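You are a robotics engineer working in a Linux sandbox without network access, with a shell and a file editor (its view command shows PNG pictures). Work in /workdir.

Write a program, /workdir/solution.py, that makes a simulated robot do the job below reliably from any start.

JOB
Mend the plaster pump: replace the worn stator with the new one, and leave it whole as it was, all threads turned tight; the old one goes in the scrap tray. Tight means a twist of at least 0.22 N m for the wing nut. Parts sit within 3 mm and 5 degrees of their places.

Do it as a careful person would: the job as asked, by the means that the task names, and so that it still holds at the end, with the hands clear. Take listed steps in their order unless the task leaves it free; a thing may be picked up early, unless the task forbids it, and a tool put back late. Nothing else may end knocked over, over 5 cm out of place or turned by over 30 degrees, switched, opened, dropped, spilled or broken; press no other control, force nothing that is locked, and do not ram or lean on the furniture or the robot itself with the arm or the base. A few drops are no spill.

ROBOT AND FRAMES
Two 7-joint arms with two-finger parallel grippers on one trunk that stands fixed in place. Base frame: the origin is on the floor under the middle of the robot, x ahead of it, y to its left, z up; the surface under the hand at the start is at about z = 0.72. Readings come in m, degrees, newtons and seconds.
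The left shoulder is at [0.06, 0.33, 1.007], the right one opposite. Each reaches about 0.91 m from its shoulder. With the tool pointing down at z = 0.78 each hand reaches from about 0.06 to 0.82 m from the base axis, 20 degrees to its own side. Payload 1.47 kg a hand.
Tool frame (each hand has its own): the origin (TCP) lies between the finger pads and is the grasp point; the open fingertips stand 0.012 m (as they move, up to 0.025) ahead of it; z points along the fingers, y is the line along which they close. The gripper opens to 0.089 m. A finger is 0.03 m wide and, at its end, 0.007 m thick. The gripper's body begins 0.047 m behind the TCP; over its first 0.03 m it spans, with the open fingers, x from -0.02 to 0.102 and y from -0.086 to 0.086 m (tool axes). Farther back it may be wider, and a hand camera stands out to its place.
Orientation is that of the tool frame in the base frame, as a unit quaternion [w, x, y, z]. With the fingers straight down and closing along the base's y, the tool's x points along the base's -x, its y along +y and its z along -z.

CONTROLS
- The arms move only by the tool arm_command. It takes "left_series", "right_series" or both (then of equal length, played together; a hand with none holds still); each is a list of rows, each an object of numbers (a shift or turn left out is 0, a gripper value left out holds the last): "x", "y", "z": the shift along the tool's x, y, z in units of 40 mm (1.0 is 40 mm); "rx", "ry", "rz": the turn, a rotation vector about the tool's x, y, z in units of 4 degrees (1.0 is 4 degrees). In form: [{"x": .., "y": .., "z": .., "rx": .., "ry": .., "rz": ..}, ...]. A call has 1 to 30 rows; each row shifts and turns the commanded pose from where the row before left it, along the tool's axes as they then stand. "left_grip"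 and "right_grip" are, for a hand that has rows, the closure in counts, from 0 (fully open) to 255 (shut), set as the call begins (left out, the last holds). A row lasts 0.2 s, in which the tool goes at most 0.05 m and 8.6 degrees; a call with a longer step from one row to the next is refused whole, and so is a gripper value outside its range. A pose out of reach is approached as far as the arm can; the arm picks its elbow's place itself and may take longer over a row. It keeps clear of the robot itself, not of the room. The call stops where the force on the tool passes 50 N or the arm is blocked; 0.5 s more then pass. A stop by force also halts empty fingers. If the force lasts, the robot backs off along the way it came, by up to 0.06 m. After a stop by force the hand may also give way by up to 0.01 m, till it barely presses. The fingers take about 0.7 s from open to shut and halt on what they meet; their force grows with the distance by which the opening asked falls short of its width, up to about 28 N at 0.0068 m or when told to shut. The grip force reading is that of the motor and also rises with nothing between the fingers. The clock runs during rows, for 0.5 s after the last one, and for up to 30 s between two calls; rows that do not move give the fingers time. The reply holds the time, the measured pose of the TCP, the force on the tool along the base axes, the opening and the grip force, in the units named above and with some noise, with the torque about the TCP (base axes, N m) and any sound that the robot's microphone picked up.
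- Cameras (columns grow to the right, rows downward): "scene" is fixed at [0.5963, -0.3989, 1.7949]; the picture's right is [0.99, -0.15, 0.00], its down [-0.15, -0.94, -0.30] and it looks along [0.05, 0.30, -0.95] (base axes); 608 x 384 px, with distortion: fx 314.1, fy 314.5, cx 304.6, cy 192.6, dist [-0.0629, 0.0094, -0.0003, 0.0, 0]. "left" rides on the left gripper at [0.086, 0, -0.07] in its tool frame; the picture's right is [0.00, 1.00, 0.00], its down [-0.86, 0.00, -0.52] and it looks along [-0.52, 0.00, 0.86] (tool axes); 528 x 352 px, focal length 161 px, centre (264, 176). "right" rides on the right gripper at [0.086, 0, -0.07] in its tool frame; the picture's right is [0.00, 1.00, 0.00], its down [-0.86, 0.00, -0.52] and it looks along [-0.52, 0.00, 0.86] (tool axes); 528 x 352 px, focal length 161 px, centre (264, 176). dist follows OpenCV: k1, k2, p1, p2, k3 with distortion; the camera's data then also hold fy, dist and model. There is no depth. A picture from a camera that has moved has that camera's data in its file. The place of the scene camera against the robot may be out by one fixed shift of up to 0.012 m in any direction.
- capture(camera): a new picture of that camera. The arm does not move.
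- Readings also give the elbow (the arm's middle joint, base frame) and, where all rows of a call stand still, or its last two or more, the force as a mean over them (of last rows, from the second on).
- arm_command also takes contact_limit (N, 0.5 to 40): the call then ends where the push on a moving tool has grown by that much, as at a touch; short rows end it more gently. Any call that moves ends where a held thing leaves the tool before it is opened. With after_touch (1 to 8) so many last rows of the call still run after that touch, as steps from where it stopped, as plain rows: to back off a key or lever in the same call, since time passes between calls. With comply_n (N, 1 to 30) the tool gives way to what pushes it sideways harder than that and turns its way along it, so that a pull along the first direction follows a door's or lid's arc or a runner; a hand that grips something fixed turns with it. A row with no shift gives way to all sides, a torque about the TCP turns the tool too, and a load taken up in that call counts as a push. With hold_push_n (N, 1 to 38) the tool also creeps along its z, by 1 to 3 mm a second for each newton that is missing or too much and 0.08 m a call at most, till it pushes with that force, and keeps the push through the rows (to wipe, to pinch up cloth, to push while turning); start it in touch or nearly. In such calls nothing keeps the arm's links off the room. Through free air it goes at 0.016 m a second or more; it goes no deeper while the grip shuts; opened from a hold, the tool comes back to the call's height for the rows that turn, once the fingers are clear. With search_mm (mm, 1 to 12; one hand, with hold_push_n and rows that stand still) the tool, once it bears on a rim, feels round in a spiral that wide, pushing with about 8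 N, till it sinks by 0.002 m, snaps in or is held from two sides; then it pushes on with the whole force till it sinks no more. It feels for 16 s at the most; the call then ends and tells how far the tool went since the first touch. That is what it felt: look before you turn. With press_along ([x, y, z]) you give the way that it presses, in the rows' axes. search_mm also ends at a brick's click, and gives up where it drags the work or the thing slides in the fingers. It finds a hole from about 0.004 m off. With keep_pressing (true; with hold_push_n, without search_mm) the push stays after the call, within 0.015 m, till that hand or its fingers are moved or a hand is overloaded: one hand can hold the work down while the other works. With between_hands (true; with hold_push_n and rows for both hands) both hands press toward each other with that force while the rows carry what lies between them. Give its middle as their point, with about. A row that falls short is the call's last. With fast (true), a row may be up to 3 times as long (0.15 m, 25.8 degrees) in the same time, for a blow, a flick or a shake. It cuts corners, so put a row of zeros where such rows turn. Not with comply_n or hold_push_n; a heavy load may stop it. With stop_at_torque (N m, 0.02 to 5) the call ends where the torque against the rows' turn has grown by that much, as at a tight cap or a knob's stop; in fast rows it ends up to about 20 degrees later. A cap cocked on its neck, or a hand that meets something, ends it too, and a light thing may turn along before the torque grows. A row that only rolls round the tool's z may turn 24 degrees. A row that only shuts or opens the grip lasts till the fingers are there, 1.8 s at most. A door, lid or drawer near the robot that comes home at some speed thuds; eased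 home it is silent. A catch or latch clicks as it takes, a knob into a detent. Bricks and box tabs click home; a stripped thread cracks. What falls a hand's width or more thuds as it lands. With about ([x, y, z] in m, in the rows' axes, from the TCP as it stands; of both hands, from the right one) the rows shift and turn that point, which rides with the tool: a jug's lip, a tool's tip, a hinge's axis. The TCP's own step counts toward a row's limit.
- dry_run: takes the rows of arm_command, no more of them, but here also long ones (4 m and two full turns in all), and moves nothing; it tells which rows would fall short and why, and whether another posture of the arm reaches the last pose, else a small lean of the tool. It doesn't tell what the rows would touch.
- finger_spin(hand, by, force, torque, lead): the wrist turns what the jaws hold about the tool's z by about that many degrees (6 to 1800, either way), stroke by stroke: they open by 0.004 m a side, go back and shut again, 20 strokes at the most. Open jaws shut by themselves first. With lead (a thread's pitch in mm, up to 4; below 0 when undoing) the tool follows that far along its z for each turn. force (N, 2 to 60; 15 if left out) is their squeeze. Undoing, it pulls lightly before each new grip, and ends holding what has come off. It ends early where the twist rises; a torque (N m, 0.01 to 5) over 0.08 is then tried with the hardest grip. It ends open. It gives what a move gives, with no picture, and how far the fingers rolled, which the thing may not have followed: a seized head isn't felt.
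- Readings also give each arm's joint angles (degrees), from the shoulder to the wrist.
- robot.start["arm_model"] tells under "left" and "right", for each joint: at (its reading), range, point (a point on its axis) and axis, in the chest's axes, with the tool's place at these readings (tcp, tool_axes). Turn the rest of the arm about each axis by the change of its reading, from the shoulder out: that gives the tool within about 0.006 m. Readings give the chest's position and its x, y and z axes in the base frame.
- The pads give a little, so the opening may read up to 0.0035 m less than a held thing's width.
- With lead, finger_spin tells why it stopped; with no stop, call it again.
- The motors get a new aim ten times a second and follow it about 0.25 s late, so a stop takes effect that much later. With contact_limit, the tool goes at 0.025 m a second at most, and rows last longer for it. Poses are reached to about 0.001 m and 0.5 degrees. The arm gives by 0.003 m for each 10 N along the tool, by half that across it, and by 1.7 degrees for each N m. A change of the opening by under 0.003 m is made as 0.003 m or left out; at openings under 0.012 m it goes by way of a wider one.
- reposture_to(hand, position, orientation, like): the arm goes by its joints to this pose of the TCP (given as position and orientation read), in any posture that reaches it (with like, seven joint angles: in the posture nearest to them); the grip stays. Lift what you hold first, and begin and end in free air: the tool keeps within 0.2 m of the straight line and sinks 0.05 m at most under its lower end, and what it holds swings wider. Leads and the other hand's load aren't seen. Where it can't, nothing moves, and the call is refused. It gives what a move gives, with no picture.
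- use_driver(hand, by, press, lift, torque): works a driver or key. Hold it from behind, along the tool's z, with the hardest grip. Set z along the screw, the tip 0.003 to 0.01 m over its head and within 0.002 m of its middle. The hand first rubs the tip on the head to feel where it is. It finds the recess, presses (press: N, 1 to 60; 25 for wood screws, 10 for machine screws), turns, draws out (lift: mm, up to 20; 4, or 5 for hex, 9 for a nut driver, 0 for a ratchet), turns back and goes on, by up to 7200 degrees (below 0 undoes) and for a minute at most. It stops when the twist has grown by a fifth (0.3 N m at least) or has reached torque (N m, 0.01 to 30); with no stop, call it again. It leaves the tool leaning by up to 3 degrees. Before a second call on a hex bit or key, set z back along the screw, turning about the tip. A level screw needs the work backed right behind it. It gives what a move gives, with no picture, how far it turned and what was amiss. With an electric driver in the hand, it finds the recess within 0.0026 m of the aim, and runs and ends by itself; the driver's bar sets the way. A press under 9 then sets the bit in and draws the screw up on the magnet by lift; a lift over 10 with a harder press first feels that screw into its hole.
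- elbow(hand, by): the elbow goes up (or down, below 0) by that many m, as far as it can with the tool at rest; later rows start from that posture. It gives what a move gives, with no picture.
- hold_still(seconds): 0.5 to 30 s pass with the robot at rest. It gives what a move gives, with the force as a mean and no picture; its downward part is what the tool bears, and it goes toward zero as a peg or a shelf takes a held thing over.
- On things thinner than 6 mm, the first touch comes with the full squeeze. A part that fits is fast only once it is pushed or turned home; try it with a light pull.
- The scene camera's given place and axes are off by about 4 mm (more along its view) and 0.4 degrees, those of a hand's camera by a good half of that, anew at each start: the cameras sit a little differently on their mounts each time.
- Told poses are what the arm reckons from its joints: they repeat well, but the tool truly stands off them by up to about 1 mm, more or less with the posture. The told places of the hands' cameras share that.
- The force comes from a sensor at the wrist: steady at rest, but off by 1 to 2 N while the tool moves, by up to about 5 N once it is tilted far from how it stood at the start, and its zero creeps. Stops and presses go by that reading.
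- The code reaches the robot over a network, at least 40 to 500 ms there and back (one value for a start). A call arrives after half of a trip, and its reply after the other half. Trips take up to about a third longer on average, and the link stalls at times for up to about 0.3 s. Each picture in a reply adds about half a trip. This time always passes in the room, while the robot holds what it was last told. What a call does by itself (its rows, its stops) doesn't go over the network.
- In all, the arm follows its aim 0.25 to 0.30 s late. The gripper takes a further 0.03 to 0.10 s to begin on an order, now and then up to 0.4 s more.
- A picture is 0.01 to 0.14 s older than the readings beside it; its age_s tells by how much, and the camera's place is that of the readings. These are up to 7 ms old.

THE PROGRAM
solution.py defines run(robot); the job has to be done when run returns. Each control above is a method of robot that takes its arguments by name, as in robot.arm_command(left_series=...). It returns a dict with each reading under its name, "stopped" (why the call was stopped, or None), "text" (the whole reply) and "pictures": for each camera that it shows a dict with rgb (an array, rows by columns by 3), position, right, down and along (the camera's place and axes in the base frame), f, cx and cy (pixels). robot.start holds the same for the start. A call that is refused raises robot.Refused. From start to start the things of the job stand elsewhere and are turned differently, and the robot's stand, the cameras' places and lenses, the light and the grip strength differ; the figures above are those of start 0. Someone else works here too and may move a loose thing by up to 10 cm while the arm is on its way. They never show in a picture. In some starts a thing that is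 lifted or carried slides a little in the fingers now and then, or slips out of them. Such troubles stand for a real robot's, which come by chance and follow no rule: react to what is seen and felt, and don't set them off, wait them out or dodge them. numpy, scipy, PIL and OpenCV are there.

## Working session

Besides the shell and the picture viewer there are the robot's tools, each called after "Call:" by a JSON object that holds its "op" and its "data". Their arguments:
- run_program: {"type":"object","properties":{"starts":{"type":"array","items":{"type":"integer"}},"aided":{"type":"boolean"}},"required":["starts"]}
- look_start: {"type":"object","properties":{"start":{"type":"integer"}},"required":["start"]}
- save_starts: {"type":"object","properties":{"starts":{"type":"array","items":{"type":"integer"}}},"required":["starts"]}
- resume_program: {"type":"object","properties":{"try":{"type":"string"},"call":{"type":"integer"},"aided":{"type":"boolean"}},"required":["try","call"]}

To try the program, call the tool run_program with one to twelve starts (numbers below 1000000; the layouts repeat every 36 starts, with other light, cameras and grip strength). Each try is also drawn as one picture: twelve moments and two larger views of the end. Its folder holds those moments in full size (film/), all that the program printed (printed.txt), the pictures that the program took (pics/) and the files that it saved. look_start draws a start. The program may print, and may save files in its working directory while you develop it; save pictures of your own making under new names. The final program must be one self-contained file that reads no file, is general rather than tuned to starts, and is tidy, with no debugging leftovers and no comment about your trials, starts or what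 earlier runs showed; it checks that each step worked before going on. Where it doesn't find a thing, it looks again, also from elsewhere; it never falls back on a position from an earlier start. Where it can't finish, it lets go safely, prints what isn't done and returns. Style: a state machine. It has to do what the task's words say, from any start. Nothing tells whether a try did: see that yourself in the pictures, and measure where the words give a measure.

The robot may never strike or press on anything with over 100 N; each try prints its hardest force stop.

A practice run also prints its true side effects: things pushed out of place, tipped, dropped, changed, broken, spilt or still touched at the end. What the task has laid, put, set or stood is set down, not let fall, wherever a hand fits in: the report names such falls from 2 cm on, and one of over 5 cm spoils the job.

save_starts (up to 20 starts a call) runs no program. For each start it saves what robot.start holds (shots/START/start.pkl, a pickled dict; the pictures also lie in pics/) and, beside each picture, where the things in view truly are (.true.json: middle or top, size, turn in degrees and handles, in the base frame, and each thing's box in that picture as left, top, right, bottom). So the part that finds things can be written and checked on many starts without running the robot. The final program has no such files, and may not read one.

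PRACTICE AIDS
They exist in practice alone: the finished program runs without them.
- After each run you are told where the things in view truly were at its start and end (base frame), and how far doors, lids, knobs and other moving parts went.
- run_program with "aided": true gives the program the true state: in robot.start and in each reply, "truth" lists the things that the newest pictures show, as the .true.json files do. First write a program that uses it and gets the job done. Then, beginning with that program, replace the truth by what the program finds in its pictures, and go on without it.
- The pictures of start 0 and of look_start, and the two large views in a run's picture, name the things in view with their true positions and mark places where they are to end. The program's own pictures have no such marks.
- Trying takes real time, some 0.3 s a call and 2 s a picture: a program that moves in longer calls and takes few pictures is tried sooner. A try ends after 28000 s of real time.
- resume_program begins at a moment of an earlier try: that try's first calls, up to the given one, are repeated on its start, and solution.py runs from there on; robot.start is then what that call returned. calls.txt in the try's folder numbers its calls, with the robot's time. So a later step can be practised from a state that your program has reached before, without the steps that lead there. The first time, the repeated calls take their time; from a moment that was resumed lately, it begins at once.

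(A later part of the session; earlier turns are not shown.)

```bash
cd /workdir && cat src/h_site.py
```

```text
# ---------------------------------------------------------------- handling

class Site:
    """The bench with the pump and its parts, and the arm's ways of finding and moving them."""

    HOVER = 0.06
    HIGH = 0.98                     # the hand clears the pump at this height, loaded or not
    BACK = Pose((0, 0, -HOVER))

    def __init__(self, arm, pump):
        self.arm, self.pump = arm, pump
        self.tray = self.bench = None
        self.nuts = [Nut(pump * Pose((x, 0, NUT_SEAT - BENCH))) for x in (-ROD_X, ROD_X)]
        self.flange = Flange('flange', OUTLET_FLANGE, pump.lifted(FLANGE_SEAT - BENCH))
        self.worn = WornStator('worn stator', WORN_STATOR, pump.lifted(STATOR_SEAT - BENCH))
        self.new = Stator('new stator', NEW_STATOR, self.worn.seat, 'astray')
        self.parts = self.nuts + [self.flange, self.worn, self.new]
        self.failed = []            # tool poses that were tried in vain

    def at(self, place):
        return next((part for part in self.parts if part.place == place), None)

    def prisms(self, without=None):
        """Everything known to stand on the bench."""
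        prisms = FRAME.placed(self.pump) + (TRAY.placed(self.tray) if self.tray else [])
        for part in self.parts:
            if part is not without and part.place not in ('hand', 'astray'):
                prisms += part.shape.placed(part.pose)
        return prisms

    def in_tray(self, part):
        body = (self.tray.inverse() * part.pose)(part.shape.body)
        return abs(body[:, :2]).max() < 0.084 and body[:, 2].min() < 0.012

    # -- planning

    def rate(self, tools, widths, part):
        """For each tool pose, the room that the open hand has on its ways in and out, and a merit to choose by."""
        room, merit = np.full((2, len(tools)), -np.inf)
        stages = [stage for tool in tools for stage in (tool, tool * self.BACK, tool.lifted(self.HIGH - tool.p[2]))]
        usable = np.flatnonzero(self.arm.reaches(stages).reshape(-1, 3).all(1))
        if len(usable):
            tools, prisms = [tools[i] for i in usable], self.prisms(part)
            hands = [hand_points(released(width)) for width in np.broadcast_to(widths, room.shape)[usable]]
            fingers, body = (np.array([tool(hand[k]) for tool, hand in zip(tools, hands)]) for k in (0, 1))
            back = np.array([[-self.HOVER * tool.R[:, 2]] for tool in tools])
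            columns = [prism.column for prism in prisms]
            rooms = [self.bench.room(fingers + shift + rise, prisms) + 0.006
                     for shift in (0, back) for rise in (0, 0.04 * UP)]
            rooms += [self.bench.room(body + shift, columns) for shift in (0, back)]
            rooms += [body[..., 2].min(1) - BENCH, self.arm.forearm_room(tools, prisms)]
            room[usable] = np.min(rooms, axis=0)
            repeats = [sum(math.exp(-(apart(tool.p, other.p) / 0.04) ** 2 - (angle_between(tool, other) / 35) ** 2)
                           for other in self.failed) for tool in tools]
            merit[usable] = (np.minimum(room[usable], 0.02) + 8 * np.minimum(room[usable] - 0.004, 0)
                             - [0.0002 * tool.lean + 0.00003 * abs(self.arm.roll_of(tool)) + 0.03 * count
                                for tool, count in zip(tools, repeats)])
        return room, merit

    def best_grasp(self, part):
        """The best way to take a part, and the room that the hand has then."""
        grasps = [grasp for grasp in part.grasps(part.pose)
                  if part.place != 'pump' or (grasp.worth, grasp.cost) == (READY, 0)]
        room, merit = self.rate([grasp.tool for grasp in grasps], [grasp.width for grasp in grasps], part)
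        merit += [0.045 * worth - cost - 0.1 * apart(tool.p, part.middle) - 0.01 * abs(tool.R[2, 1])
                  for tool, _, _, worth, cost in grasps]
        return max(zip(merit, grasps, room), key=lambda choice: choice[0], default=(0, None, -np.inf))[1:]

    def in_the_way(self, part):
        """A loose neighbour that has to be moved before the hand has room at a part, or None."""
        room = self.best_grasp(part)[1]
        for other in sorted(self.parts, key=lambda other: apart(other.middle, part.middle)):
            if room < 0 and other is not part and other.place != 'pump' and apart(other.middle, part.middle) < 0.15:
                place, other.place = other.place, 'hand'
                gain = self.best_grasp(part)[1] - room
                other.place = place
                if gain > 0.003 and self.best_grasp(other)[1] > max(room, -0.005):
                    return other
        return None

    def rest_for(self, part):
        """The best way to set the held part down: its worth, and the part's pose on the plane z = 0."""
        worth, _, up = part.stance(part.in_hand, self.arm.opening)
        return worth, part.shape.resting(levelling(up))

    def parking(self, part, worth, rest):
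        """A pose for the held part on bare bench near the pump, if possible with room to take it better; or None."""
        def handy(pose):
            tools = [pose * rest.lifted(BENCH).inverse() * grasp.tool for grasp in better]
            return not better or self.rate(tools, [grasp.width for grasp in better], part)[0].max() > 0.004

        steps = np.arange(-0.3, 0.31, 0.025)
        spots = self.pump(np.array([(x, y, 0) for x in steps for y in steps]))
        spots = [spot for spot in spots[self.bench.footing(spots) > 0.04]
                 if apart(spot, self.arm.shoulder) < 0.66 and apart(spot, self.tray.p) > 0.1
                 and all(apart(spot, other.middle) > 0.15 for other in self.parts if other.place == 'fallen')]
        poses = [Pose.upright(spot, BENCH, yaw) * rest for spot in spots for yaw in range(0, 360, 30)]
        points = np.array([pose(part.shape.body) for pose in poses])
        room, footing = self.bench.room(points, self.prisms()), self.bench.footing(points).min(1)
        keep = np.flatnonzero((room > 0.015) & (footing > 0.015))
        others = [other.pose.p for other in self.parts if other.place == 'bench']
        hand_room, merit = self.rate([poses[i] * part.in_hand.inverse() for i in keep], self.arm.opening, part)
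        merit += [0.5 * room[i] + 0.2 * min(footing[i], 0.09) - 0.08 * apart(poses[i].p, self.pump.p)
                  + 0.15 * min([0.09] + [apart(poses[i].p, other) for other in others]) for i in keep]
        lying = part.kind.bedded(rest.lifted(BENCH), 45)
        better = [grasp for grasp in part.grasps(lying) if grasp.worth > worth]
        least = min((grasp.cost for grasp in better), default=0)
        better = [grasp for grasp in better if grasp.cost < least + 0.01]
        poses = [poses[keep[index]] for index in np.argsort(-merit)[:200] if hand_room[index] > 0]
        return next(filter(handy, poses), poses[0] if poses else None)

    def travel(self, goal, exactly=True):
        """Up, across and down to a pose, crossing as low as leaves room and feeling the way where it is unsure."""
        arm, load, columns = self.arm, self.at('hand'), [prism.column for prism in self.prisms()]
        start, step = arm.aim, 0.03 if load else 0.045
        points = hand = np.concatenate(hand_points(arm.opening))
        if load:        # it may slide down in the fingers on the way
            points = np.r_[hand, load.in_hand(load.shape.body), load.in_hand(load.shape.body) + (0, 0, 0.012)]
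        short = apart(start.p, goal.p) < 0.015 and angle_between(start, goal) < 18
        for height in np.arange(min(max(start.p[2], goal.p[2]), self.HIGH), 1.1, 0.01):
            ends = [Pose(at_height(pose.p, max(height, pose.p[2])), pose.R) for pose in (start, goal)]
            across = arm.path(*ends, step) if short else arm.route(*ends, step)
            swept = np.array([pose(points) for pose in ends[:1] + across])
            swept = np.r_[swept, (swept[1:] + swept[:-1]) / 2]
            if short or (swept[:, :len(hand), 2].min() > BENCH + STATOR_H + 0.015
                         and self.bench.room(swept, columns).min() > 0.016):
                break
        way = arm.path(start, ends[0], step) + [ends[0]] + across + [ends[1]]
        if self.bench.room(goal(points), columns) > 0.012:
            arm.follow(way + arm.path(ends[1], goal, step))
        elif arm.follow(way) or arm.move(goal, 0.005, contact_limit=5):
            raise Trouble('the hand met something on its way down')
        if exactly:
            arm.align(goal)

    # -- looking

    def scan(self, point):
        """Three views all round from over a point, or from as near to it as the arm gets."""
        arm = self.arm
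        spot = arm.within(point, 0.28, 0.63)
        spot[2] = 0.97 if self.bench.footing(spot) > 0.03 else 1.03
        way = -1 if arm.roll_of(arm.aim) > 0 else 1
        self.travel(tool_pose(spot, arm.azimuth(spot) - 120 * way), exactly=False)
        arm.jaws(OPEN)
        views = [arm.look()]
        for _ in range(2):
            arm.roll(120 * way)
            views.append(arm.look())
        return views

    def update_tray(self, views):
        """True if these views show that the tray has been moved."""
        tray = find_tray([view.mask(FRAME.placed(self.pump)) for view in views], self.tray.p, 0.15)
        moved = tray is not None and apart(tray.p, self.tray.p) > 0.012
        if moved:
            self.tray = tray
        return moved

    def check_loose(self, views, point, reach):
        """See from views over a point whether the tray and the larger loose parts near it still are in place."""
        self.update_tray(views)
        for part in (self.flange, self.worn, self.new):
            if part.place in ('bench', 'tray') and not part.not_at and apart(part.middle, point) < reach:
                if not part.kind.confirm(views, part.pose, self.prisms(part)):
                    part.lose()

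    def search(self, part, views, near, reach):
        """The part's pose in these views: on the bench, on another thing, or on or over its seat; else None."""
        def odds(points):
            weight = np.interp(self.bench.footing(points), [-0.1, -0.04, 0.003, 0.008], [0.1, 0.35, 0.35, 1])
            misses = sum(np.linalg.norm(points - spot[:2], axis=-1) < 0.02 for spot in part.not_at)
            weight = weight * 0.6 ** np.maximum(misses - 1, 0)
            return weight / (1 + (np.linalg.norm(points - near[:2], axis=-1) / reach) ** 2)

        kind, prisms = part.kind, self.prisms(part)
        grid = kind.grid(near, 1.5 * reach)
        spots = kind.spots(views, self.bench.views, grid, BENCH, prisms, odds(grid.xy))
        beneath = prisms if isinstance(part, Nut) else FRAME.placed(self.pump) + TRAY.placed(self.tray)
        for ledge in (prism for prism in beneath if prism.is_ledge):
            grid = kind.grid(ledge.corners.mean(0), 0.15)
            spots += kind.spots(views, self.bench.views, grid, ledge.top, prisms, odds(grid.xy) * ledge.covers(grid.xy))
        spots.sort(key=lambda spot: -spot[0])
        fits = [fit for rank, (_, spot) in enumerate(spots[:6])
                for fit in kind.fits(views, spot, kind.rests + kind.leans * (rank < 3), prisms)]
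        if apart(near, part.seat.p) < 0.16:
            fits += filter(None, [kind.settle(poses, views, kind.girth, prisms, FREE) for poses in part.perches()])
        for other in self.parts:
            if other is not part and other.place != 'astray' and isinstance(other, Nut) <= isinstance(part, Nut):
                least = 0.005 + 1.4 * kind.girth
                fits = [fit for fit in fits if np.linalg.norm(other.middle - fit[1](part.shape.middle)) > least]
        best = max(fits, key=lambda fit: fit[0] * odds(fit[1](part.shape.middle)[:2]), default=None)
        return best and kind.bedded(best[1], 22 if isinstance(part, Nut) else 8)

    def find(self, part):
        """Look for a part from over its last place, then from all round the pump."""
        lookouts = [part.middle] + list(self.pump([(0, 0.05, 0), (0, -0.2, 0), (-0.2, 0, 0), (0.2, 0, 0),
                                                   (0.3, -0.25, 0), (-0.25, -0.25, 0)]))
        for point in lookouts:
            views = self.scan(point)
            self.check_loose(views, point, 0.2)
            pose = self.search(part, views + part.glimpses, point, 0.3)
            if pose and apart(pose.p, point) > 0.13:
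                pose = self.look_closer(part, pose)
            if pose:
                part.pose = min(pose, pose * HALF_TURN, key=lambda same: angle_between(same, part.pose))
                return
        raise Impasse(f'the {part.name} is not to be found')

    def look_closer(self, part, rough):
        """The pose of a part that was seen from afar, now from right over it; None if it is not there."""
        views = self.scan(rough.p)
        pose = self.search(part, views, rough.p, 0.1)
        if not pose or apart(pose.p, rough.p) > 0.13:
            pose = part.kind.confirm(views, rough, self.prisms(part))
        if not pose:
            part.not_at.append(rough(part.shape.middle))
        return pose

    def read_wings(self, nut, views):
        """See how the wings of a nut on its thread stand."""
        poses = [Pose.upright(nut.seat.p, nut.pose.p[2], yaw) for yaw in range(0, 180, 10)]
        nut.pose = refine(NUT, sweep(NUT, poses, views, 0, 1, self.prisms(nut))[0][1], views, (5,))[0]

    def measure_load(self):
        """See how the held part sits between the fingers now; a nut is hidden by them."""
        arm, part = self.arm, self.at('hand')
        if not isinstance(part, Nut):
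            pose = part.kind.held(arm.look(), arm.pose, arm.pose * part.in_hand)
            if pose:
                part.in_hand = arm.pose.inverse() * pose

    # -- moving parts

    def close_in(self, part):
        """Lower the open fingers round a part, after a last look at a loose one; gives the grasp."""
        arm, loose = self.arm, part.place != 'pump'
        grasp, room = self.best_grasp(part)
        if room < -0.015:
            raise part.missed('lies where the hand cannot get at it')
        tool = grasp.tool
        self.failed.append(tool)
        self.travel(tool * self.BACK, exactly=not loose)
        if loose:
            part.place = 'astray'
            views = [arm.look()]
            seen = part.kind.confirm(views, part.pose, self.prisms(part))
            if not seen:
                raise part.missed('is not where it was', views)
            if isinstance(part, Stator) and part.stands:
                seen = Pose(seen.p, part.pose.R)
            tool = seen * part.pose.inverse() * tool
            part.pose = tool * grasp.in_hand
            arm.align(tool * self.BACK)
        for opening in (released(grasp.width), grasp.width + 0.009):    # narrower jaws may slip past a neighbour
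            arm.jaws(counts(opening))
            touched = arm.move(tool, 0.005, contact_limit=5)
            short = np.linalg.norm(arm.pose.p - tool.p)
            if touched:
                arm.back_off(0.002)
            if not touched or short < 0.003:
                self.failed.pop()
                return grasp
        if loose and short < 0.015:
            return grasp._replace(worth=0)      # any hold will do to bring it into the open
        raise part.missed('was not reached: the fingers met something')

    def pick(self, part):
        """Take a part and raise it a little. True if it is held so that it can go onto the pump."""
        grasp = self.close_in(part)
        if not self.arm.take(grasp.width if grasp.worth >= UPRIGHT else None):
            raise part.missed('was not caught by the fingers')
        part.hold(self.arm.pose)
        if part is self.flange and self.worn.place == 'pump' and apart(part.pose.p, part.seat.p) < 0.002:
            self.measure_load()
            part.seat = self.arm.pose * part.in_hand
        if self.arm.feel(0.03, 15, 0.005):
            self.let_go(part, part.pose, 'astray')
            raise Trouble(f'the {part.name} does not come free')
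        self.arm.pause()        # a grip that is failing shows in the opening
        return grasp.worth == READY

    def let_go(self, part, pose, place):
        """Open the fingers where the part now stands and draw the hand back."""
        self.arm.release()
        part.pose, part.place = pose, place
        self.arm.back_off(self.HOVER)

    def put_down(self, part, pose, place):
        """Carry the held part over a pose and lower it until it bears."""
        arm = self.arm
        self.failed.append(pose * part.in_hand.inverse())
        self.travel(pose.lifted(0.045) * part.in_hand.inverse(), exactly=False)
        self.measure_load()
        tool = pose * part.in_hand.inverse()
        arm.align(tool.lifted(0.03))
        if not arm.feel(-0.055, step=0.002):
            raise Trouble(f'the {part.name} found no footing')
        self.failed.pop()
        self.let_go(part, part.kind.bedded(pose, 45), place if abs(arm.pose.p[2] - tool.p[2]) < 0.008 else 'astray')

    def park(self, part):
        """Set the held part on the bench, as nearly upright as there is room for the hand to lean."""
        while part.most_lean > 0:
            worth, rest = self.rest_for(part)
            pose = self.parking(part, worth, rest)
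            if pose:
                return self.put_down(part, pose, 'bench' if worth == UPRIGHT else 'astray')
            part.most_lean -= 15
        raise Impasse(f'there is no room to put the {part.name} down')

    def over_seat(self, part, height):
        """Hold the part straight over its seat; False if the way it is held leaves the hand no room there."""
        yaws = range(0, 360, 15 if isinstance(part, Stator) else 180)
        seats = [part.seat * Pose((0, 0, 0), turn('z', yaw)) for yaw in yaws]
        for spare in (0.012, 0.0):
            self.measure_load()
            tools = [seat * part.in_hand.inverse() for seat in seats]
            room, merit = self.rate(tools, self.arm.opening, part)
            merit[0] += 0.015 if part is self.flange else 0     # the same way round as it was
            index = np.argmax(merit) if spare else index
            if room[index] < 0.002 or tools[index].lean > 35:
                return False
            self.travel(tools[index].lifted(height + spare), exactly=not spare)
        return True

    def push_home(self, part, push, reach_mm):
        """Lower the held part onto its seat, feeling round wherever it catches, and let go once it is seen home."""
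        def gap():
            return (arm.pose * part.in_hand).p[2] - part.seat.p[2]

        arm = self.arm
        for attempt in range(7):
            if attempt % 2:
                arm.wiggle_in(push, reach_mm)
            else:
                arm.feel(-gap() - 0.008, push, 0.004)
            self.measure_load()
            if abs(gap()) < 0.0025:
                return self.let_go(part, part.seat, 'pump')
        raise Trouble(f'the {part.name} does not go home')

    def screw(self, nut, degrees, per_row=22.5, **options):
        """One stroke of up to half a turn, after a fresh grip if the wrist needs it. True if a stop ended it."""
        arm = self.arm
        roll, way = arm.roll_of(arm.aim), math.copysign(1, degrees)
        arm.carried, nut.place = None, 'astray'     # till the stroke is known to have gone well
        if way * roll > 45:
            arm.roll(-180 * way, grip=NARROW)
            roll -= 180 * way
        degrees = way * min(abs(degrees), 100 - way * roll)
        before = heading_of(arm.aim)
        stopped = arm.roll(degrees, PITCH * degrees / 360, SHUT, per_row, **options)
        if abs(arm.opening - WING_THICKNESS) > 0.0025:
            raise Trouble('the fingers missed the wings')
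        nut.place = 'pump'
        nut.turned += degrees + wrap(heading_of(arm.aim) - before - degrees)
        nut.pose = Pose.upright(nut.seat.p, NUT_SEAT + PITCH * min(nut.turned, THREAD) / 360, heading_of(arm.aim))
        return stopped
```

```bash
cd /workdir && cat src/g_parts.py && cat src/f_room.py
```

```text
# ---------------------------------------------------------------- the parts and how to take them

# A handle's `across` is None if it is round; the fingertips go `depth` past its point. The fingers may close
# on it askew by one of its `twists`, and so turn the part. Let go within `leeway` of a stance, a part falls into it.
Handle = namedtuple('Handle', 'point across width depth twists', defaults=[(0,)])
Stance = namedtuple('Stance', 'up leeway worth')
Grasp = namedtuple('Grasp', 'tool in_hand width worth cost')
AWKWARD, HALFWAY, UPRIGHT, READY = 1, 2, 3, 4       # worths: how near a stance or a grasp brings a part to its seat
LEANS = np.array([(turn('y', pitch) @ turn('x', aside)).T @ -UP     # the vertical as the leaning tool sees it
                  for pitch in range(-45, 66, 5) for aside in range(-40, 41, 10)])


class Part:
    """A loose part: where it is, and how it is or can be held."""

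    MOST_MISSES = 10
    handles = stances = ()

    def __init__(self, name, kind, seat, place='pump'):
        self.name, self.kind, self.shape, self.seat = name, kind, kind.shape, seat
        self.place = place          # 'pump', 'bench', 'tray', 'hand', 'fallen' or 'astray'
        self.pose = seat            # where it is, or was last
        self.in_hand = None         # its pose in the tool's frame
        self.not_at = []            # where it was reached for in vain
        self.glimpses = []          # close views taken since it last stirred
        self.fell = False           # whether it last left the hand by falling
        self.most_lean = 67         # of the hand, in setting it down

    @property
    def middle(self):
        return self.pose(self.shape.middle)

    @property
    def stands(self):
        return self.pose.R[2, 2] > 0.999

    def ready(self, in_hand, width):
        """Whether it can go onto the pump when held like this."""
        raise NotImplementedError

    def perches(self):
        """Groups of poses in which it could be left threaded on the rotor or the rods."""
        return [[self.seat * Pose((x, 0, z)) for z in np.arange(0, 0.09, 0.006)] for x in (0, -ROD_X, ROD_X)]

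    def lose(self, glimpses=()):
        self.place, self.glimpses = 'astray', list(glimpses)
        self.not_at.append(self.middle)

    def missed(self, how, glimpses=()):
        """The trouble to raise when it is not to be had where it was thought to be."""
        self.lose(glimpses)
        return (Impasse if len(self.not_at) > self.MOST_MISSES else Trouble)(f'the {self.name} {how}')

    def hold(self, tool):
        self.in_hand, self.place = tool.inverse() * self.pose, 'hand'
        self.not_at, self.glimpses, self.fell = [], [], False

    def stance(self, in_hand, width):
        """The best way to set it down when held like this: worth, cost, and the part's direction that is then up."""
        aims = np.array([in_hand.R @ stance.up for stance in self.stances])
        ups = np.r_[aims, LEANS]
        fingers, body = (np.min([(hand_points(opening)[k] @ ups.T).min(0) for opening in (width, released(width))], 0)
                         for k in (0, 1))
        fall = np.maximum((in_hand(self.shape.corners) @ ups.T).min(0) - np.minimum(fingers, body - 0.008), 0)[:, None]
        lean = np.degrees(np.arccos(np.clip(-ups[:, 2:], -1, 1)))
        off = np.degrees(np.arccos(np.clip(ups @ aims.T, -1, 1)))
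        leeway, worth = np.array([stance[1:] for stance in self.stances]).T
        worths = np.where((off <= leeway) & (fall < np.where(worth < UPRIGHT, 0.008, 0.001)), worth, -1)
        worths = np.where(lean < self.most_lean, worths, -2)
        costs = 0.0002 * off + 0.004 * abs(ups[:, 1:2]) + 4e-6 * np.maximum(lean - 10, 0) ** 2 + 2 * fall
        best = np.unravel_index(np.argmax(worths - costs), worths.shape)
        return worths[best], costs[best], ups[best[0]] @ in_hand.R

    def grasps(self, pose):
        """All ways to close the fingers on its handles without meeting the floor or the rest of it."""
        floor, grasps = max(BENCH, self.shape.lowest(pose)) + 0.001, []
        for handle in self.handles:
            point, width, tip = pose(handle.point), handle.width, fingertip(handle.width)
            tips = np.c_[rectangle(0.03, width), np.full(4, tip)]
            for across, pitch in itertools.product(self.closing_lines(pose, handle), (0, 15, -15, 30, -30, 45, 55)):
                lean = from_rotvec((-math.asin(across[2]), 0, 0)) @ turn('y', pitch)
                tool = tool_pose(point, bearing(across) + 90) * Pose(lean[:, 2] * (handle.depth - tip), lean)
                if tool(tips)[:, 2].min() < floor:
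                    tool = tool * Pose((0.009 * np.sign(pitch), 0, 0))
                    tool = tool.lifted(max(0.0, floor - tool(tips)[:, 2].min()))
                in_hand = tool.inverse() * pose
                x, y, z = in_hand(self.shape.body).T
                in_the_way = (abs(x) < 0.016) & (abs(y) > width / 2 + 0.002) & (z < tip) | (z < -0.042)
                if in_hand(handle.point)[2] < tip - 0.002 and not in_the_way.any():
                    worth, cost = (READY, 0) if self.ready(in_hand, width) else self.stance(in_hand, width)[:2]
                    grasps += [Grasp(tool.turned(point, UP, twist), in_hand, width, worth, cost + 0.0005 * abs(twist))
                               for twist in handle.twists]
        return grasps

    @staticmethod
    def closing_lines(pose, handle):
        """The directions, level or nearly, along which the fingers can close on a handle."""
        if handle.across:
            lines = [pose.R @ handle.across * sign for sign in (1, -1)]
        else:
            axis = pose.R[:, 2]
            level = turn('z', bearing(axis) + 90)[:, 0]
            lines = [from_rotvec(axis * angle) @ level for angle in np.radians(np.arange(0, 360, 15))]
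        return [line for line in lines if abs(line[2]) < 0.51]


class Nut(Part):
    GRIP = 0.038                    # TCP over the underside, with the fingertips just above the hub
    handles = (Handle((0, 0, 0.018), (0, 1, 0), WING_THICKNESS, 0.0046, (0, -28, 28)),
               Handle((0, 0, 0.0065), (0, 1, 0), 0.0168, 0.005),
               Handle((0, 0, 0.0155), (1, 0, 0), 0.039, 0.009),
               Handle((0, 0, 0.0113), (0, 0, 1), 0.028, 0.009, (0, -22, 22, -45, 45)))
    stances = [Stance(turn('x', tilt * sign)[2], leeway, worth) for sign in (1, -1)
               for tilt, leeway, worth in ((0, 28, UPRIGHT), (80, 28, HALFWAY), (125, 22, AWKWARD), (180, 20, 0))]

    def __init__(self, seat):
        super().__init__('wing nut', WING_NUT, seat)
        self.turned = 0.0           # degrees up from its seat
        self.down = self.tight = False

    def ready(self, in_hand, width):
        return width < 2 * WING_THICKNESS and in_hand.R[2, 2] < -0.998

    def perches(self):
        return [[self.seat * Pose(UP * z, turn('z', yaw)) for z in np.arange(0, 0.014, 0.002)
                 for yaw in range(0, 180, 12)]]

    @staticmethod
    def closing_lines(pose, handle):
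        """It is so low that both fingertips have to go down to the floor."""
        lines = Part.closing_lines(pose, handle)
        return lines if handle.width == WING_THICKNESS else [unit(line * (1, 1, 0)) for line in lines]


class Flange(Part):
    handles = (Handle((0, 0, 0.009), (0, 1, 0), PLATE_WIDTH, 0.0064), Handle((0, 0, 0.044), None, 0.032, 0.012))
    stances = [Stance(turn('x', tilt * sign)[2], leeway, worth) for sign in (1, -1)
               for tilt, leeway, worth in ((0, 35, UPRIGHT), (111, 33, HALFWAY), (180, 20, 0))]

    def ready(self, in_hand, width):
        return width > 0.05 and in_hand.R[2, 2] < -0.85


class Stator(Part):
    """It is the same either way up."""

    handles = tuple(Handle((0, 0, z), None, 2 * STATOR_R, 0.0226) for z in (0.015, 0.022, 0.05, 0.078, 0.085))
    stances = ([Stance(UP * sign, 1, UPRIGHT) for sign in (1, -1)]
               + [Stance((x, y, 0), 12, HALFWAY) for x, y in circle(1, corners=36)])

    @property
    def stands(self):
        return self.pose.lean < 2

    def ready(self, in_hand, width):
        return in_hand.lean < 35 and abs(in_hand.inverse().p[2] - STATOR_H / 2) > 0.033

    def hold(self, tool):
        if self.pose.R[:, 2] @ tool.R[:, 2] > 0:
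            self.pose = self.pose * Pose(UP * STATOR_H, turn('x', 180))
        super().hold(tool)


class WornStator(Stator):
    stances = [stance._replace(worth=UPRIGHT) for stance in Stator.stances]     # in the tray it may lie


# ---------------------------------------------------------------- room to move

@functools.lru_cache
def hand_points(opening):
    """Points on the fingers and on the rest of the hand, in the tool's frame."""
    half, tip = opening / 2, fingertip(opening)
    fingers = [(x, side * y, z) for side in (-1, 1) for x in (-0.015, 0, 0.015)
               for y, z in ((half, tip), (half + 0.007, tip), (half + 0.012, 0), (half + 0.03, -0.025))]
    palm = [(x, y, z) for x in np.linspace(-0.02, 0.102, 8) for y in np.linspace(-0.086, 0.086, 11)
            for z in (-0.047, -0.075) if z > -0.05 or abs(y) > 0.08 or not 0 > x - 0.1 > -0.11]
    wrist = [(x, y, z) for z in (-0.08, -0.1, -0.125, -0.15, -0.18, -0.22, -0.28)
             for x, y in circle(np.interp(-z, (0.1, 0.17, 0.22), (0.056, 0.06, 0.075)), corners=16)]
    return np.array(fingers), np.array(palm + wrist + [(0.11, y, -0.09) for y in (-0.04, 0, 0.04)])


class Bench:
    """Where the bench is bare. Whatever else stands on it is taken to be as tall as it is wide."""

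    def __init__(self, views, centre, known, loose):
        self.views = [view.mask(loose) for view in views]       # how it looks without the loose parts
        self.grid = Grid(centre, 0.55, 0.005)
        wood, seen = self.grid.layers([view.mask(known) for view in views], 'wood', BENCH)
        covered = np.zeros(wood.shape[1:], np.uint8)
        for prism in known:
            cells = np.array(self.grid.index(prism.corners)).T[:, ::-1]
            cv2.fillConvexPoly(covered, cv2.convexHull(cells.astype(np.int32)), 1)
        covered = ndimage.binary_dilation(covered, iterations=5)
        covered |= ndimage.binary_dilation(covered, iterations=6) & ~seen.any(0)
        self.free = self._margins(wood.any(0) | covered, centre)
        self.firm = self._margins((wood.sum(0) > 0.5 * seen.sum(0)) | covered, centre)

    def _margins(self, bare, centre):
        """Each cell's distance from the rim of the bare patch about the centre; below 0 outside."""
        bare = ndimage.binary_opening(ndimage.binary_closing(bare), iterations=2)
        labels = ndimage.label(bare)[0]
        bare = labels == labels[self.grid.index(centre)]
        return (ndimage.distance_transform_edt(bare) - ndimage.distance_transform_edt(~bare)) * self.grid.cell

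    def footing(self, points):
        return self.firm[self.grid.index(points)]

    def room(self, points, prisms):
        """For each set of points (last axis but one), the least distance to what stands on the bench.

        Where the bench is not bare there may be just its edge, so that counts less than a known thing."""
        height = points[..., 2] - BENCH
        room = np.maximum(self.free[self.grid.index(points)] + np.maximum(height - 0.05, 0) / 3, height - 0.27)
        room = np.maximum(room, room / 10)
        for prism in prisms:
            near = np.all((points > prism.corners.min(0) - 0.04) & (points < prism.corners.max(0) + 0.04), -1)
            room[near] = np.minimum(room[near], prism.distance(points[near]))
        return np.minimum(room.min(-1), 0.04)
```

```bash
cd /workdir && cat src/a_base.py src/e_arm.py
```

```text
"""Mend the plaster pump: swap the worn stator for the new one and close the pump again."""
import contextlib
import copy
import functools
import itertools
import math
from collections import namedtuple

import cv2
import numpy as np
from scipy import ndimage
from scipy.spatial.transform import Rotation

# ---------------------------------------------------------------- sizes (m)

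BENCH = 0.72                    # height of the bench top
ROD_X = 0.058                   # tie rods, from the pump's middle
ROD_TOP = BENCH + 0.149
STATOR_R, STATOR_H = 0.025, 0.100
STATOR_SEAT = BENCH + 0.026     # underside of a fitted stator
FLANGE_SEAT = BENCH + 0.122     # underside of the fitted flange's ring
PLATE_TOP, SPOUT_TOP = 0.014, 0.054     # above the flange's underside
PLATE_WIDTH = 0.0616
NUT_SEAT = FLANGE_SEAT + PLATE_TOP
WING_THICKNESS = 0.0044
PITCH = 0.00125                 # of the rods' thread
THREAD = 6 * 360                # degrees from a nut's seat to the end of the thread
TRAY_FLOOR = BENCH + 0.004

UP = np.array([0.0, 0.0, 1.0])


# ---------------------------------------------------------------- geometry

def turn(axis, degrees):
    """Rotation matrix about a coordinate axis ('x', 'y' or 'z')."""
    return Rotation.from_euler(axis, degrees, degrees=True).as_matrix()


def from_rotvec(vector):
    return cv2.Rodrigues(np.asarray(vector, float))[0]


def levelling(direction):
    """The least turn that brings a direction to the vertical."""
    axis = np.cross(direction, UP) + (1e-9, 0, 0)
    return from_rotvec(axis / np.linalg.norm(axis) * math.acos(np.clip(direction[2], -1, 1)))


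def wrap(degrees, period=360.0):
    return (degrees + period / 2) % period - period / 2


def bearing(vector):
    return math.degrees(math.atan2(vector[1], vector[0]))


def unit(vectors):
    return vectors / (np.linalg.norm(vectors, axis=-1, keepdims=True) + 1e-12)


def dot(a, b):
    return (a * b).sum(-1)


def at_height(point, z):
    return np.array([point[0], point[1], z])


def apart(a, b):
    """Horizontal distance."""
    return math.hypot(a[0] - b[0], a[1] - b[1])


class Pose:
    """A place and an orientation."""

    def __init__(self, p, R=None):
        self.p = np.array(p, float)
        self.R = np.eye(3) if R is None else np.array(R, float)

    @classmethod
    def upright(cls, point, z, yaw=0.0):
        return cls(at_height(point, z), turn('z', yaw))

    def __call__(self, points):
        return np.asarray(points) @ self.R.T + self.p

    def __mul__(self, other):
        return Pose(self(other.p), self.R @ other.R)

    def inverse(self):
        return Pose(-self.R.T @ self.p, self.R.T)

    def shifted(self, shift):
        return Pose(self.p + shift, self.R)

    def lifted(self, height):
        return self.shifted(UP * height)

    def turned(self, point, axis, degrees):
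        """Turned about an axis through a point."""
        R = from_rotvec(np.asarray(axis) * math.radians(degrees))
        return Pose(R @ (self.p - point) + point, R @ self.R)

    @property
    def yaw(self):
        return bearing(self.R[:, 0])

    @property
    def lean(self):
        """Angle between its z and the vertical, either way up."""
        return math.degrees(math.acos(min(1.0, abs(self.R[2, 2]))))


HALF_TURN = Pose((0, 0, 0), turn('z', 180))


def angle_between(a, b):
    """The turn, in degrees, from one pose to another."""
    return math.degrees(math.acos(np.clip((np.trace(a.R.T @ b.R) - 1) / 2, -1, 1)))


def tool_pose(point, heading, pitch=0.0):
    """Fingers down, the camera toward `heading`; with pitch the fingers swing that way too."""
    return Pose(point, turn('z', heading) @ turn('x', 180) @ turn('y', pitch))


# ---------------------------------------------------------------- the arm

OPEN, NARROW, SHUT = 0, 110, 255        # jaw counts; NARROW turns past a nut's wings and the spout beside it
FULL_OPENING = 0.0888
UPPER_ARM, FOREARM, WRIST_OFFSET, HAND = 0.2977, 0.3512, 0.076, 0.247
FOREARM_KINK = math.radians(12.75)      # of the forearm's axis, against the line from elbow to wrist


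class Trouble(Exception):
    """A step went wrong; the machine frees the hand, looks again and retries."""


class OutOfReach(Trouble):
    """The arm is stretched, or a joint is at its end."""


class Impasse(Trouble):
    """Retrying would not help."""


def heading_of(pose):
    return bearing(pose.R[:, 1]) + 90


def released(width):
    """How wide the jaws open round a thing of this width."""
    return min(width + 0.024, FULL_OPENING)


def counts(opening):
    return round(SHUT * (1 - opening / FULL_OPENING))


class Arm:
    """One arm, moved by absolute poses of its tool."""

    def __init__(self, robot, hand):
        self.robot, self.hand = robot, hand
        self.side = 1 if hand == 'left' else -1
        self.shoulder = np.array([0.06, 0.33 * self.side, 1.007])
        self.mount = np.zeros(6)        # correction of the camera's seat
        self.grip = OPEN
        self.carried = None             # the opening with which the jaws took their load
        self._read(robot.start)
        self.aim = self.pose

    def _read(self, reply):
        w, x, y, z = reply[f'{self.hand}_orientation']
        self.pose = Pose(reply[f'{self.hand}_position'], Rotation.from_quat([x, y, z, w]).as_matrix())
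        self.force = np.array(reply[f'{self.hand}_ft_force'])
        self.twist = reply[f'{self.hand}_torque'][2]
        self.opening = reply[f'{self.hand}_opening']
        self.joints = reply[f'{self.hand}_joint angles']
        self.stopped = reply.get('stopped')
        self.fell_short = 'out of reach' in reply.get('text', '')
        self.leant = 'leant on' in reply.get('text', '')

    def look(self):
        picture = self.robot.capture(camera=self.hand)['pictures'][self.hand]
        return View(picture, self.opening + (0.012 if self.carried else 0), self.mount)

    def azimuth(self, point):
        return bearing(np.asarray(point) - self.shoulder)

    def roll_of(self, pose):
        """How far the wrist is rolled from the middle of its range."""
        return wrap(heading_of(pose) - self.azimuth(pose.p))

    def within(self, point, least, most):
        """The point, moved level toward or away from the shoulder till it lies so far from it."""
        distance = apart(point, self.shoulder)
        return at_height(self.shoulder + (point - self.shoulder) * np.clip(distance, least, most) / distance, point[2])

    def postures(self, poses):
        """With the elbow up: the wrist's place, the forearm's direction, and whether the joints have room to spare."""
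        x, _, z = np.array([pose.R for pose in poses]).reshape(-1, 3, 3).transpose(2, 0, 1)
        knuckle = forearm = np.array([pose.p for pose in poses]).reshape(-1, 3) - HAND * z - self.shoulder
        for _ in range(4):
            offset = unit(forearm - dot(forearm, z)[:, None] * z)
            wrist = knuckle - WRIST_OFFSET * offset
            stretch, ahead = np.linalg.norm(wrist, axis=1), unit(wrist * (1, 1, 0))
            bend = np.arccos(np.minimum((stretch ** 2 + FOREARM ** 2 - UPPER_ARM ** 2) / (2 * stretch * FOREARM), 1))
            slope = (np.arcsin(wrist[:, 2] / stretch) - bend - FOREARM_KINK)[:, None]
            forearm = ahead * np.cos(slope) + UP * np.sin(slope)
        easy = ((stretch < 0.642) & (dot(wrist, ahead) > 0.18) & (z[:, 2] < -0.35) & (dot(forearm, z) < 0.94)
                & (dot(unit(np.cross(forearm, z)), np.cross(UP, ahead)) > -0.2) & (dot(offset, x) > -0.85))
        return wrist + self.shoulder, forearm, easy

    def reaches(self, poses):
        return self.postures(poses)[2]

    def forearm_room(self, poses, prisms):
        """For each pose of the tool, how far the wrist and the forearm stay from these prisms."""
        wrist, forearm, _ = self.postures(poses)
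        axis = wrist[:, None] - forearm[:, None] * np.arange(0, 0.2, 0.04)[:, None]
        corners = np.concatenate([prism.corners for prism in prisms])
        corners = corners[corners[:, 2] > BENCH + 0.04]
        girth = 0.085 + 0.02 * np.sin(np.radians([pose.lean for pose in poses]))
        return np.linalg.norm(axis[:, :, None] - corners, axis=-1).min((1, 2)) - girth

    @property
    def contorted(self):
        return abs(self.joints[0]) > 110 or abs(self.joints[2]) > 70 or self.joints[5] < 0

    def path(self, start, end, step=0.045, degrees=8.0):
        """Poses along the straight way, the wrist rolling through the middle of its range."""
        headings = [self.azimuth(pose.p) + self.roll_of(pose) for pose in (start, end)]
        tilts = [Rotation.from_matrix(tool_pose(UP, heading).R.T @ pose.R).as_rotvec()
                 for heading, pose in zip(headings, (start, end))]
        angle = abs(headings[1] - headings[0]) + math.degrees(np.linalg.norm(tilts[1] - tilts[0]))
        count = math.ceil(max(np.linalg.norm(end.p - start.p) / step, angle / degrees, 1))
        return [tool_pose(start.p + t * (end.p - start.p), headings[0] + t * (headings[1] - headings[0]))
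                * Pose((0, 0, 0), from_rotvec(tilts[0] + t * (tilts[1] - tilts[0])))
                for t in np.arange(1, count + 1) / count]

    def route(self, start, end, step):
        """The straight way, or, if more of it is within reach, one that passes an upright pose."""
        straight = self.path(start, end, step)
        middle = straight[len(straight) // 2]
        via = tool_pose(self.within(middle.p, 0.35, 0.55), heading_of(middle))
        return min(straight, self.path(start, via, step) + self.path(via, end, step),
                   key=lambda way: max(2, np.sum(~self.reaches(way))))

    def _command(self, poses, grip, options):
        rows, aim = [], self.aim
        for pose in poses:
            change = aim.inverse() * pose
            shift = np.round(change.p, 4)
            angles = np.round(Rotation.from_matrix(change.R).as_rotvec(degrees=True), 1)
            aim = aim * Pose(shift, from_rotvec(np.radians(angles)))
            rows.append(dict(zip(('x', 'y', 'z', 'rx', 'ry', 'rz'), np.r_[shift / 0.04, angles / 4].tolist())))
        options = {f'{self.hand}_series': rows, **options}
        if grip is not None:
            options[f'{self.hand}_grip'] = grip
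        self._read(self.robot.arm_command(**options))
        self.aim, self.grip = aim, self.grip if grip is None else grip

    def follow(self, poses, grip=None, **options):
        """Go through these poses, a row each. True if a stop asked for in `options` ended the way."""
        for first in range(0, len(poses), 30):
            start, end = self.aim, poses[:first + 30][-1]
            self._command(poses[first:first + 30], grip, options)
            if self.stopped:
                self.aim = Pose(self.pose.p, start.R) if np.allclose(start.R, self.aim.R, atol=0.01) else self.pose
            if self.fell_short:
                self.aim = self.pose
            if self.slipped:
                raise Trouble('the part slipped ' + ('in the fingers' if self.grips else 'out of the fingers'))
            if self.fell_short and (np.linalg.norm(self.pose.p - end.p) > 0.01 or angle_between(self.pose, end) > 5):
                raise OutOfReach('the arm does not get there')
            if self.leant and self.aim.p[2] < start.p[2]:
                raise Trouble('the arm touched something')
            if self.stopped and not options:
                raise Trouble(f'the arm was stopped ({self.stopped})')
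            if self.stopped:
                return True
        return False

    def move(self, goal, step=0.045, **options):
        return self.follow(self.path(self.aim, goal, step), **options)

    def align(self, goal):
        """Move to a pose in free air, then take out what the readings show to be left."""
        self.move(goal, 0.02)
        if np.linalg.norm(self.pose.p - goal.p) > 0.0004 or angle_between(self.pose, goal) > 0.25:
            self.aim = self.pose
            self.move(goal, 0.02)
        if np.linalg.norm(self.pose.p - goal.p) > 0.004:
            raise OutOfReach('the arm does not get there')

    def back_off(self, distance):
        with contextlib.suppress(OutOfReach):
            self.move(self.aim * Pose((0, 0, -distance)), 0.02)

    def feel(self, rise, limit=4.0, step=0.003):
        """Go straight up or down, slowly; True if something was met on the way."""
        with contextlib.suppress(OutOfReach):
            return self.move(self.aim.lifted(rise), step, contact_limit=limit)
        return False

    def tug(self, rise):
        """Pull the held part up lightly; True if it stays put."""
        height = self.pose.p[2]
        return self.feel(rise, step=0.002) and self.pose.p[2] - height < 0.002

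    def wiggle_in(self, push, reach_mm):
        """Press down and feel round until the held part sinks onto its pin."""
        self.follow([self.aim] * 3, hold_push_n=push, search_mm=reach_mm, press_along=(-self.aim.R[2]).tolist())
        self.aim = Pose(self.pose.p, self.aim.R)

    def roll(self, degrees, rise=0.0, grip=None, per_row=22.5, axis=None, **options):
        """Set the jaws, then turn about the vertical, anticlockwise from above, through the TCP or `axis`."""
        count = max(1, math.ceil(abs(degrees) / per_row))
        axis = self.aim.p if axis is None else axis
        poses = [self.aim.turned(axis, UP, t * degrees).lifted(t * rise) for t in np.arange(1, count + 1) / count]
        return self.follow([self.aim] * (0 if grip is None else 3) + poses, grip, **options)

    def pause(self, grip=None):
        self.follow([self.aim] * 2, grip)

    def jaws(self, grip):
        self.carried = None
        self.pause(grip)

    def take(self, width=None):
        """Shut the jaws; True if they hold something, and if a width is given, something about so wide."""
        self.jaws(SHUT)
        if self.grips and (width is None or abs(self.opening - width) < 0.35 * width):
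            self.carried = self.opening
        return bool(self.carried)

    def release(self):
        if self.grip == SHUT:
            self.jaws(counts(released(self.opening)))

    @property
    def grips(self):
        return self.grip == SHUT and self.opening > 0.002

    @property
    def slipped(self):
        return bool(self.carried) and abs(self.opening - self.carried) > 0.003

    def home(self, point):
        """Go to a point high in free air, in the posture that leaves the wrist most room."""
        azimuth = self.azimuth(point)
        goal = tool_pose(point, azimuth)
        x, y, z, w = Rotation.from_matrix(goal.R).as_quat().tolist()
        self._read(self.robot.reposture_to(hand=self.hand, position=goal.p.tolist(), orientation=[w, x, y, z],
                                           like=[-self.side * azimuth, 20, 0, 90, 0, 70, 0]))
        self.aim = self.pose

    def stow(self):
        """Draw the hand up and back, clear of the bench and of the other arm."""
        nearer = Pose(at_height(self.within(self.aim.p, 0.0, 0.45), max(self.aim.p[2], 1.08)), self.aim.R)
        with contextlib.suppress(OutOfReach):
            if self.feel(max(0.0, 1.0 - self.aim.p[2]), 10, 0.005) or self.move(nearer, 0.01, contact_limit=10):
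                raise Trouble('the hand met something on its way back')
        self.home(np.array([0.3, 0.36 * self.side, 1.2]))
```

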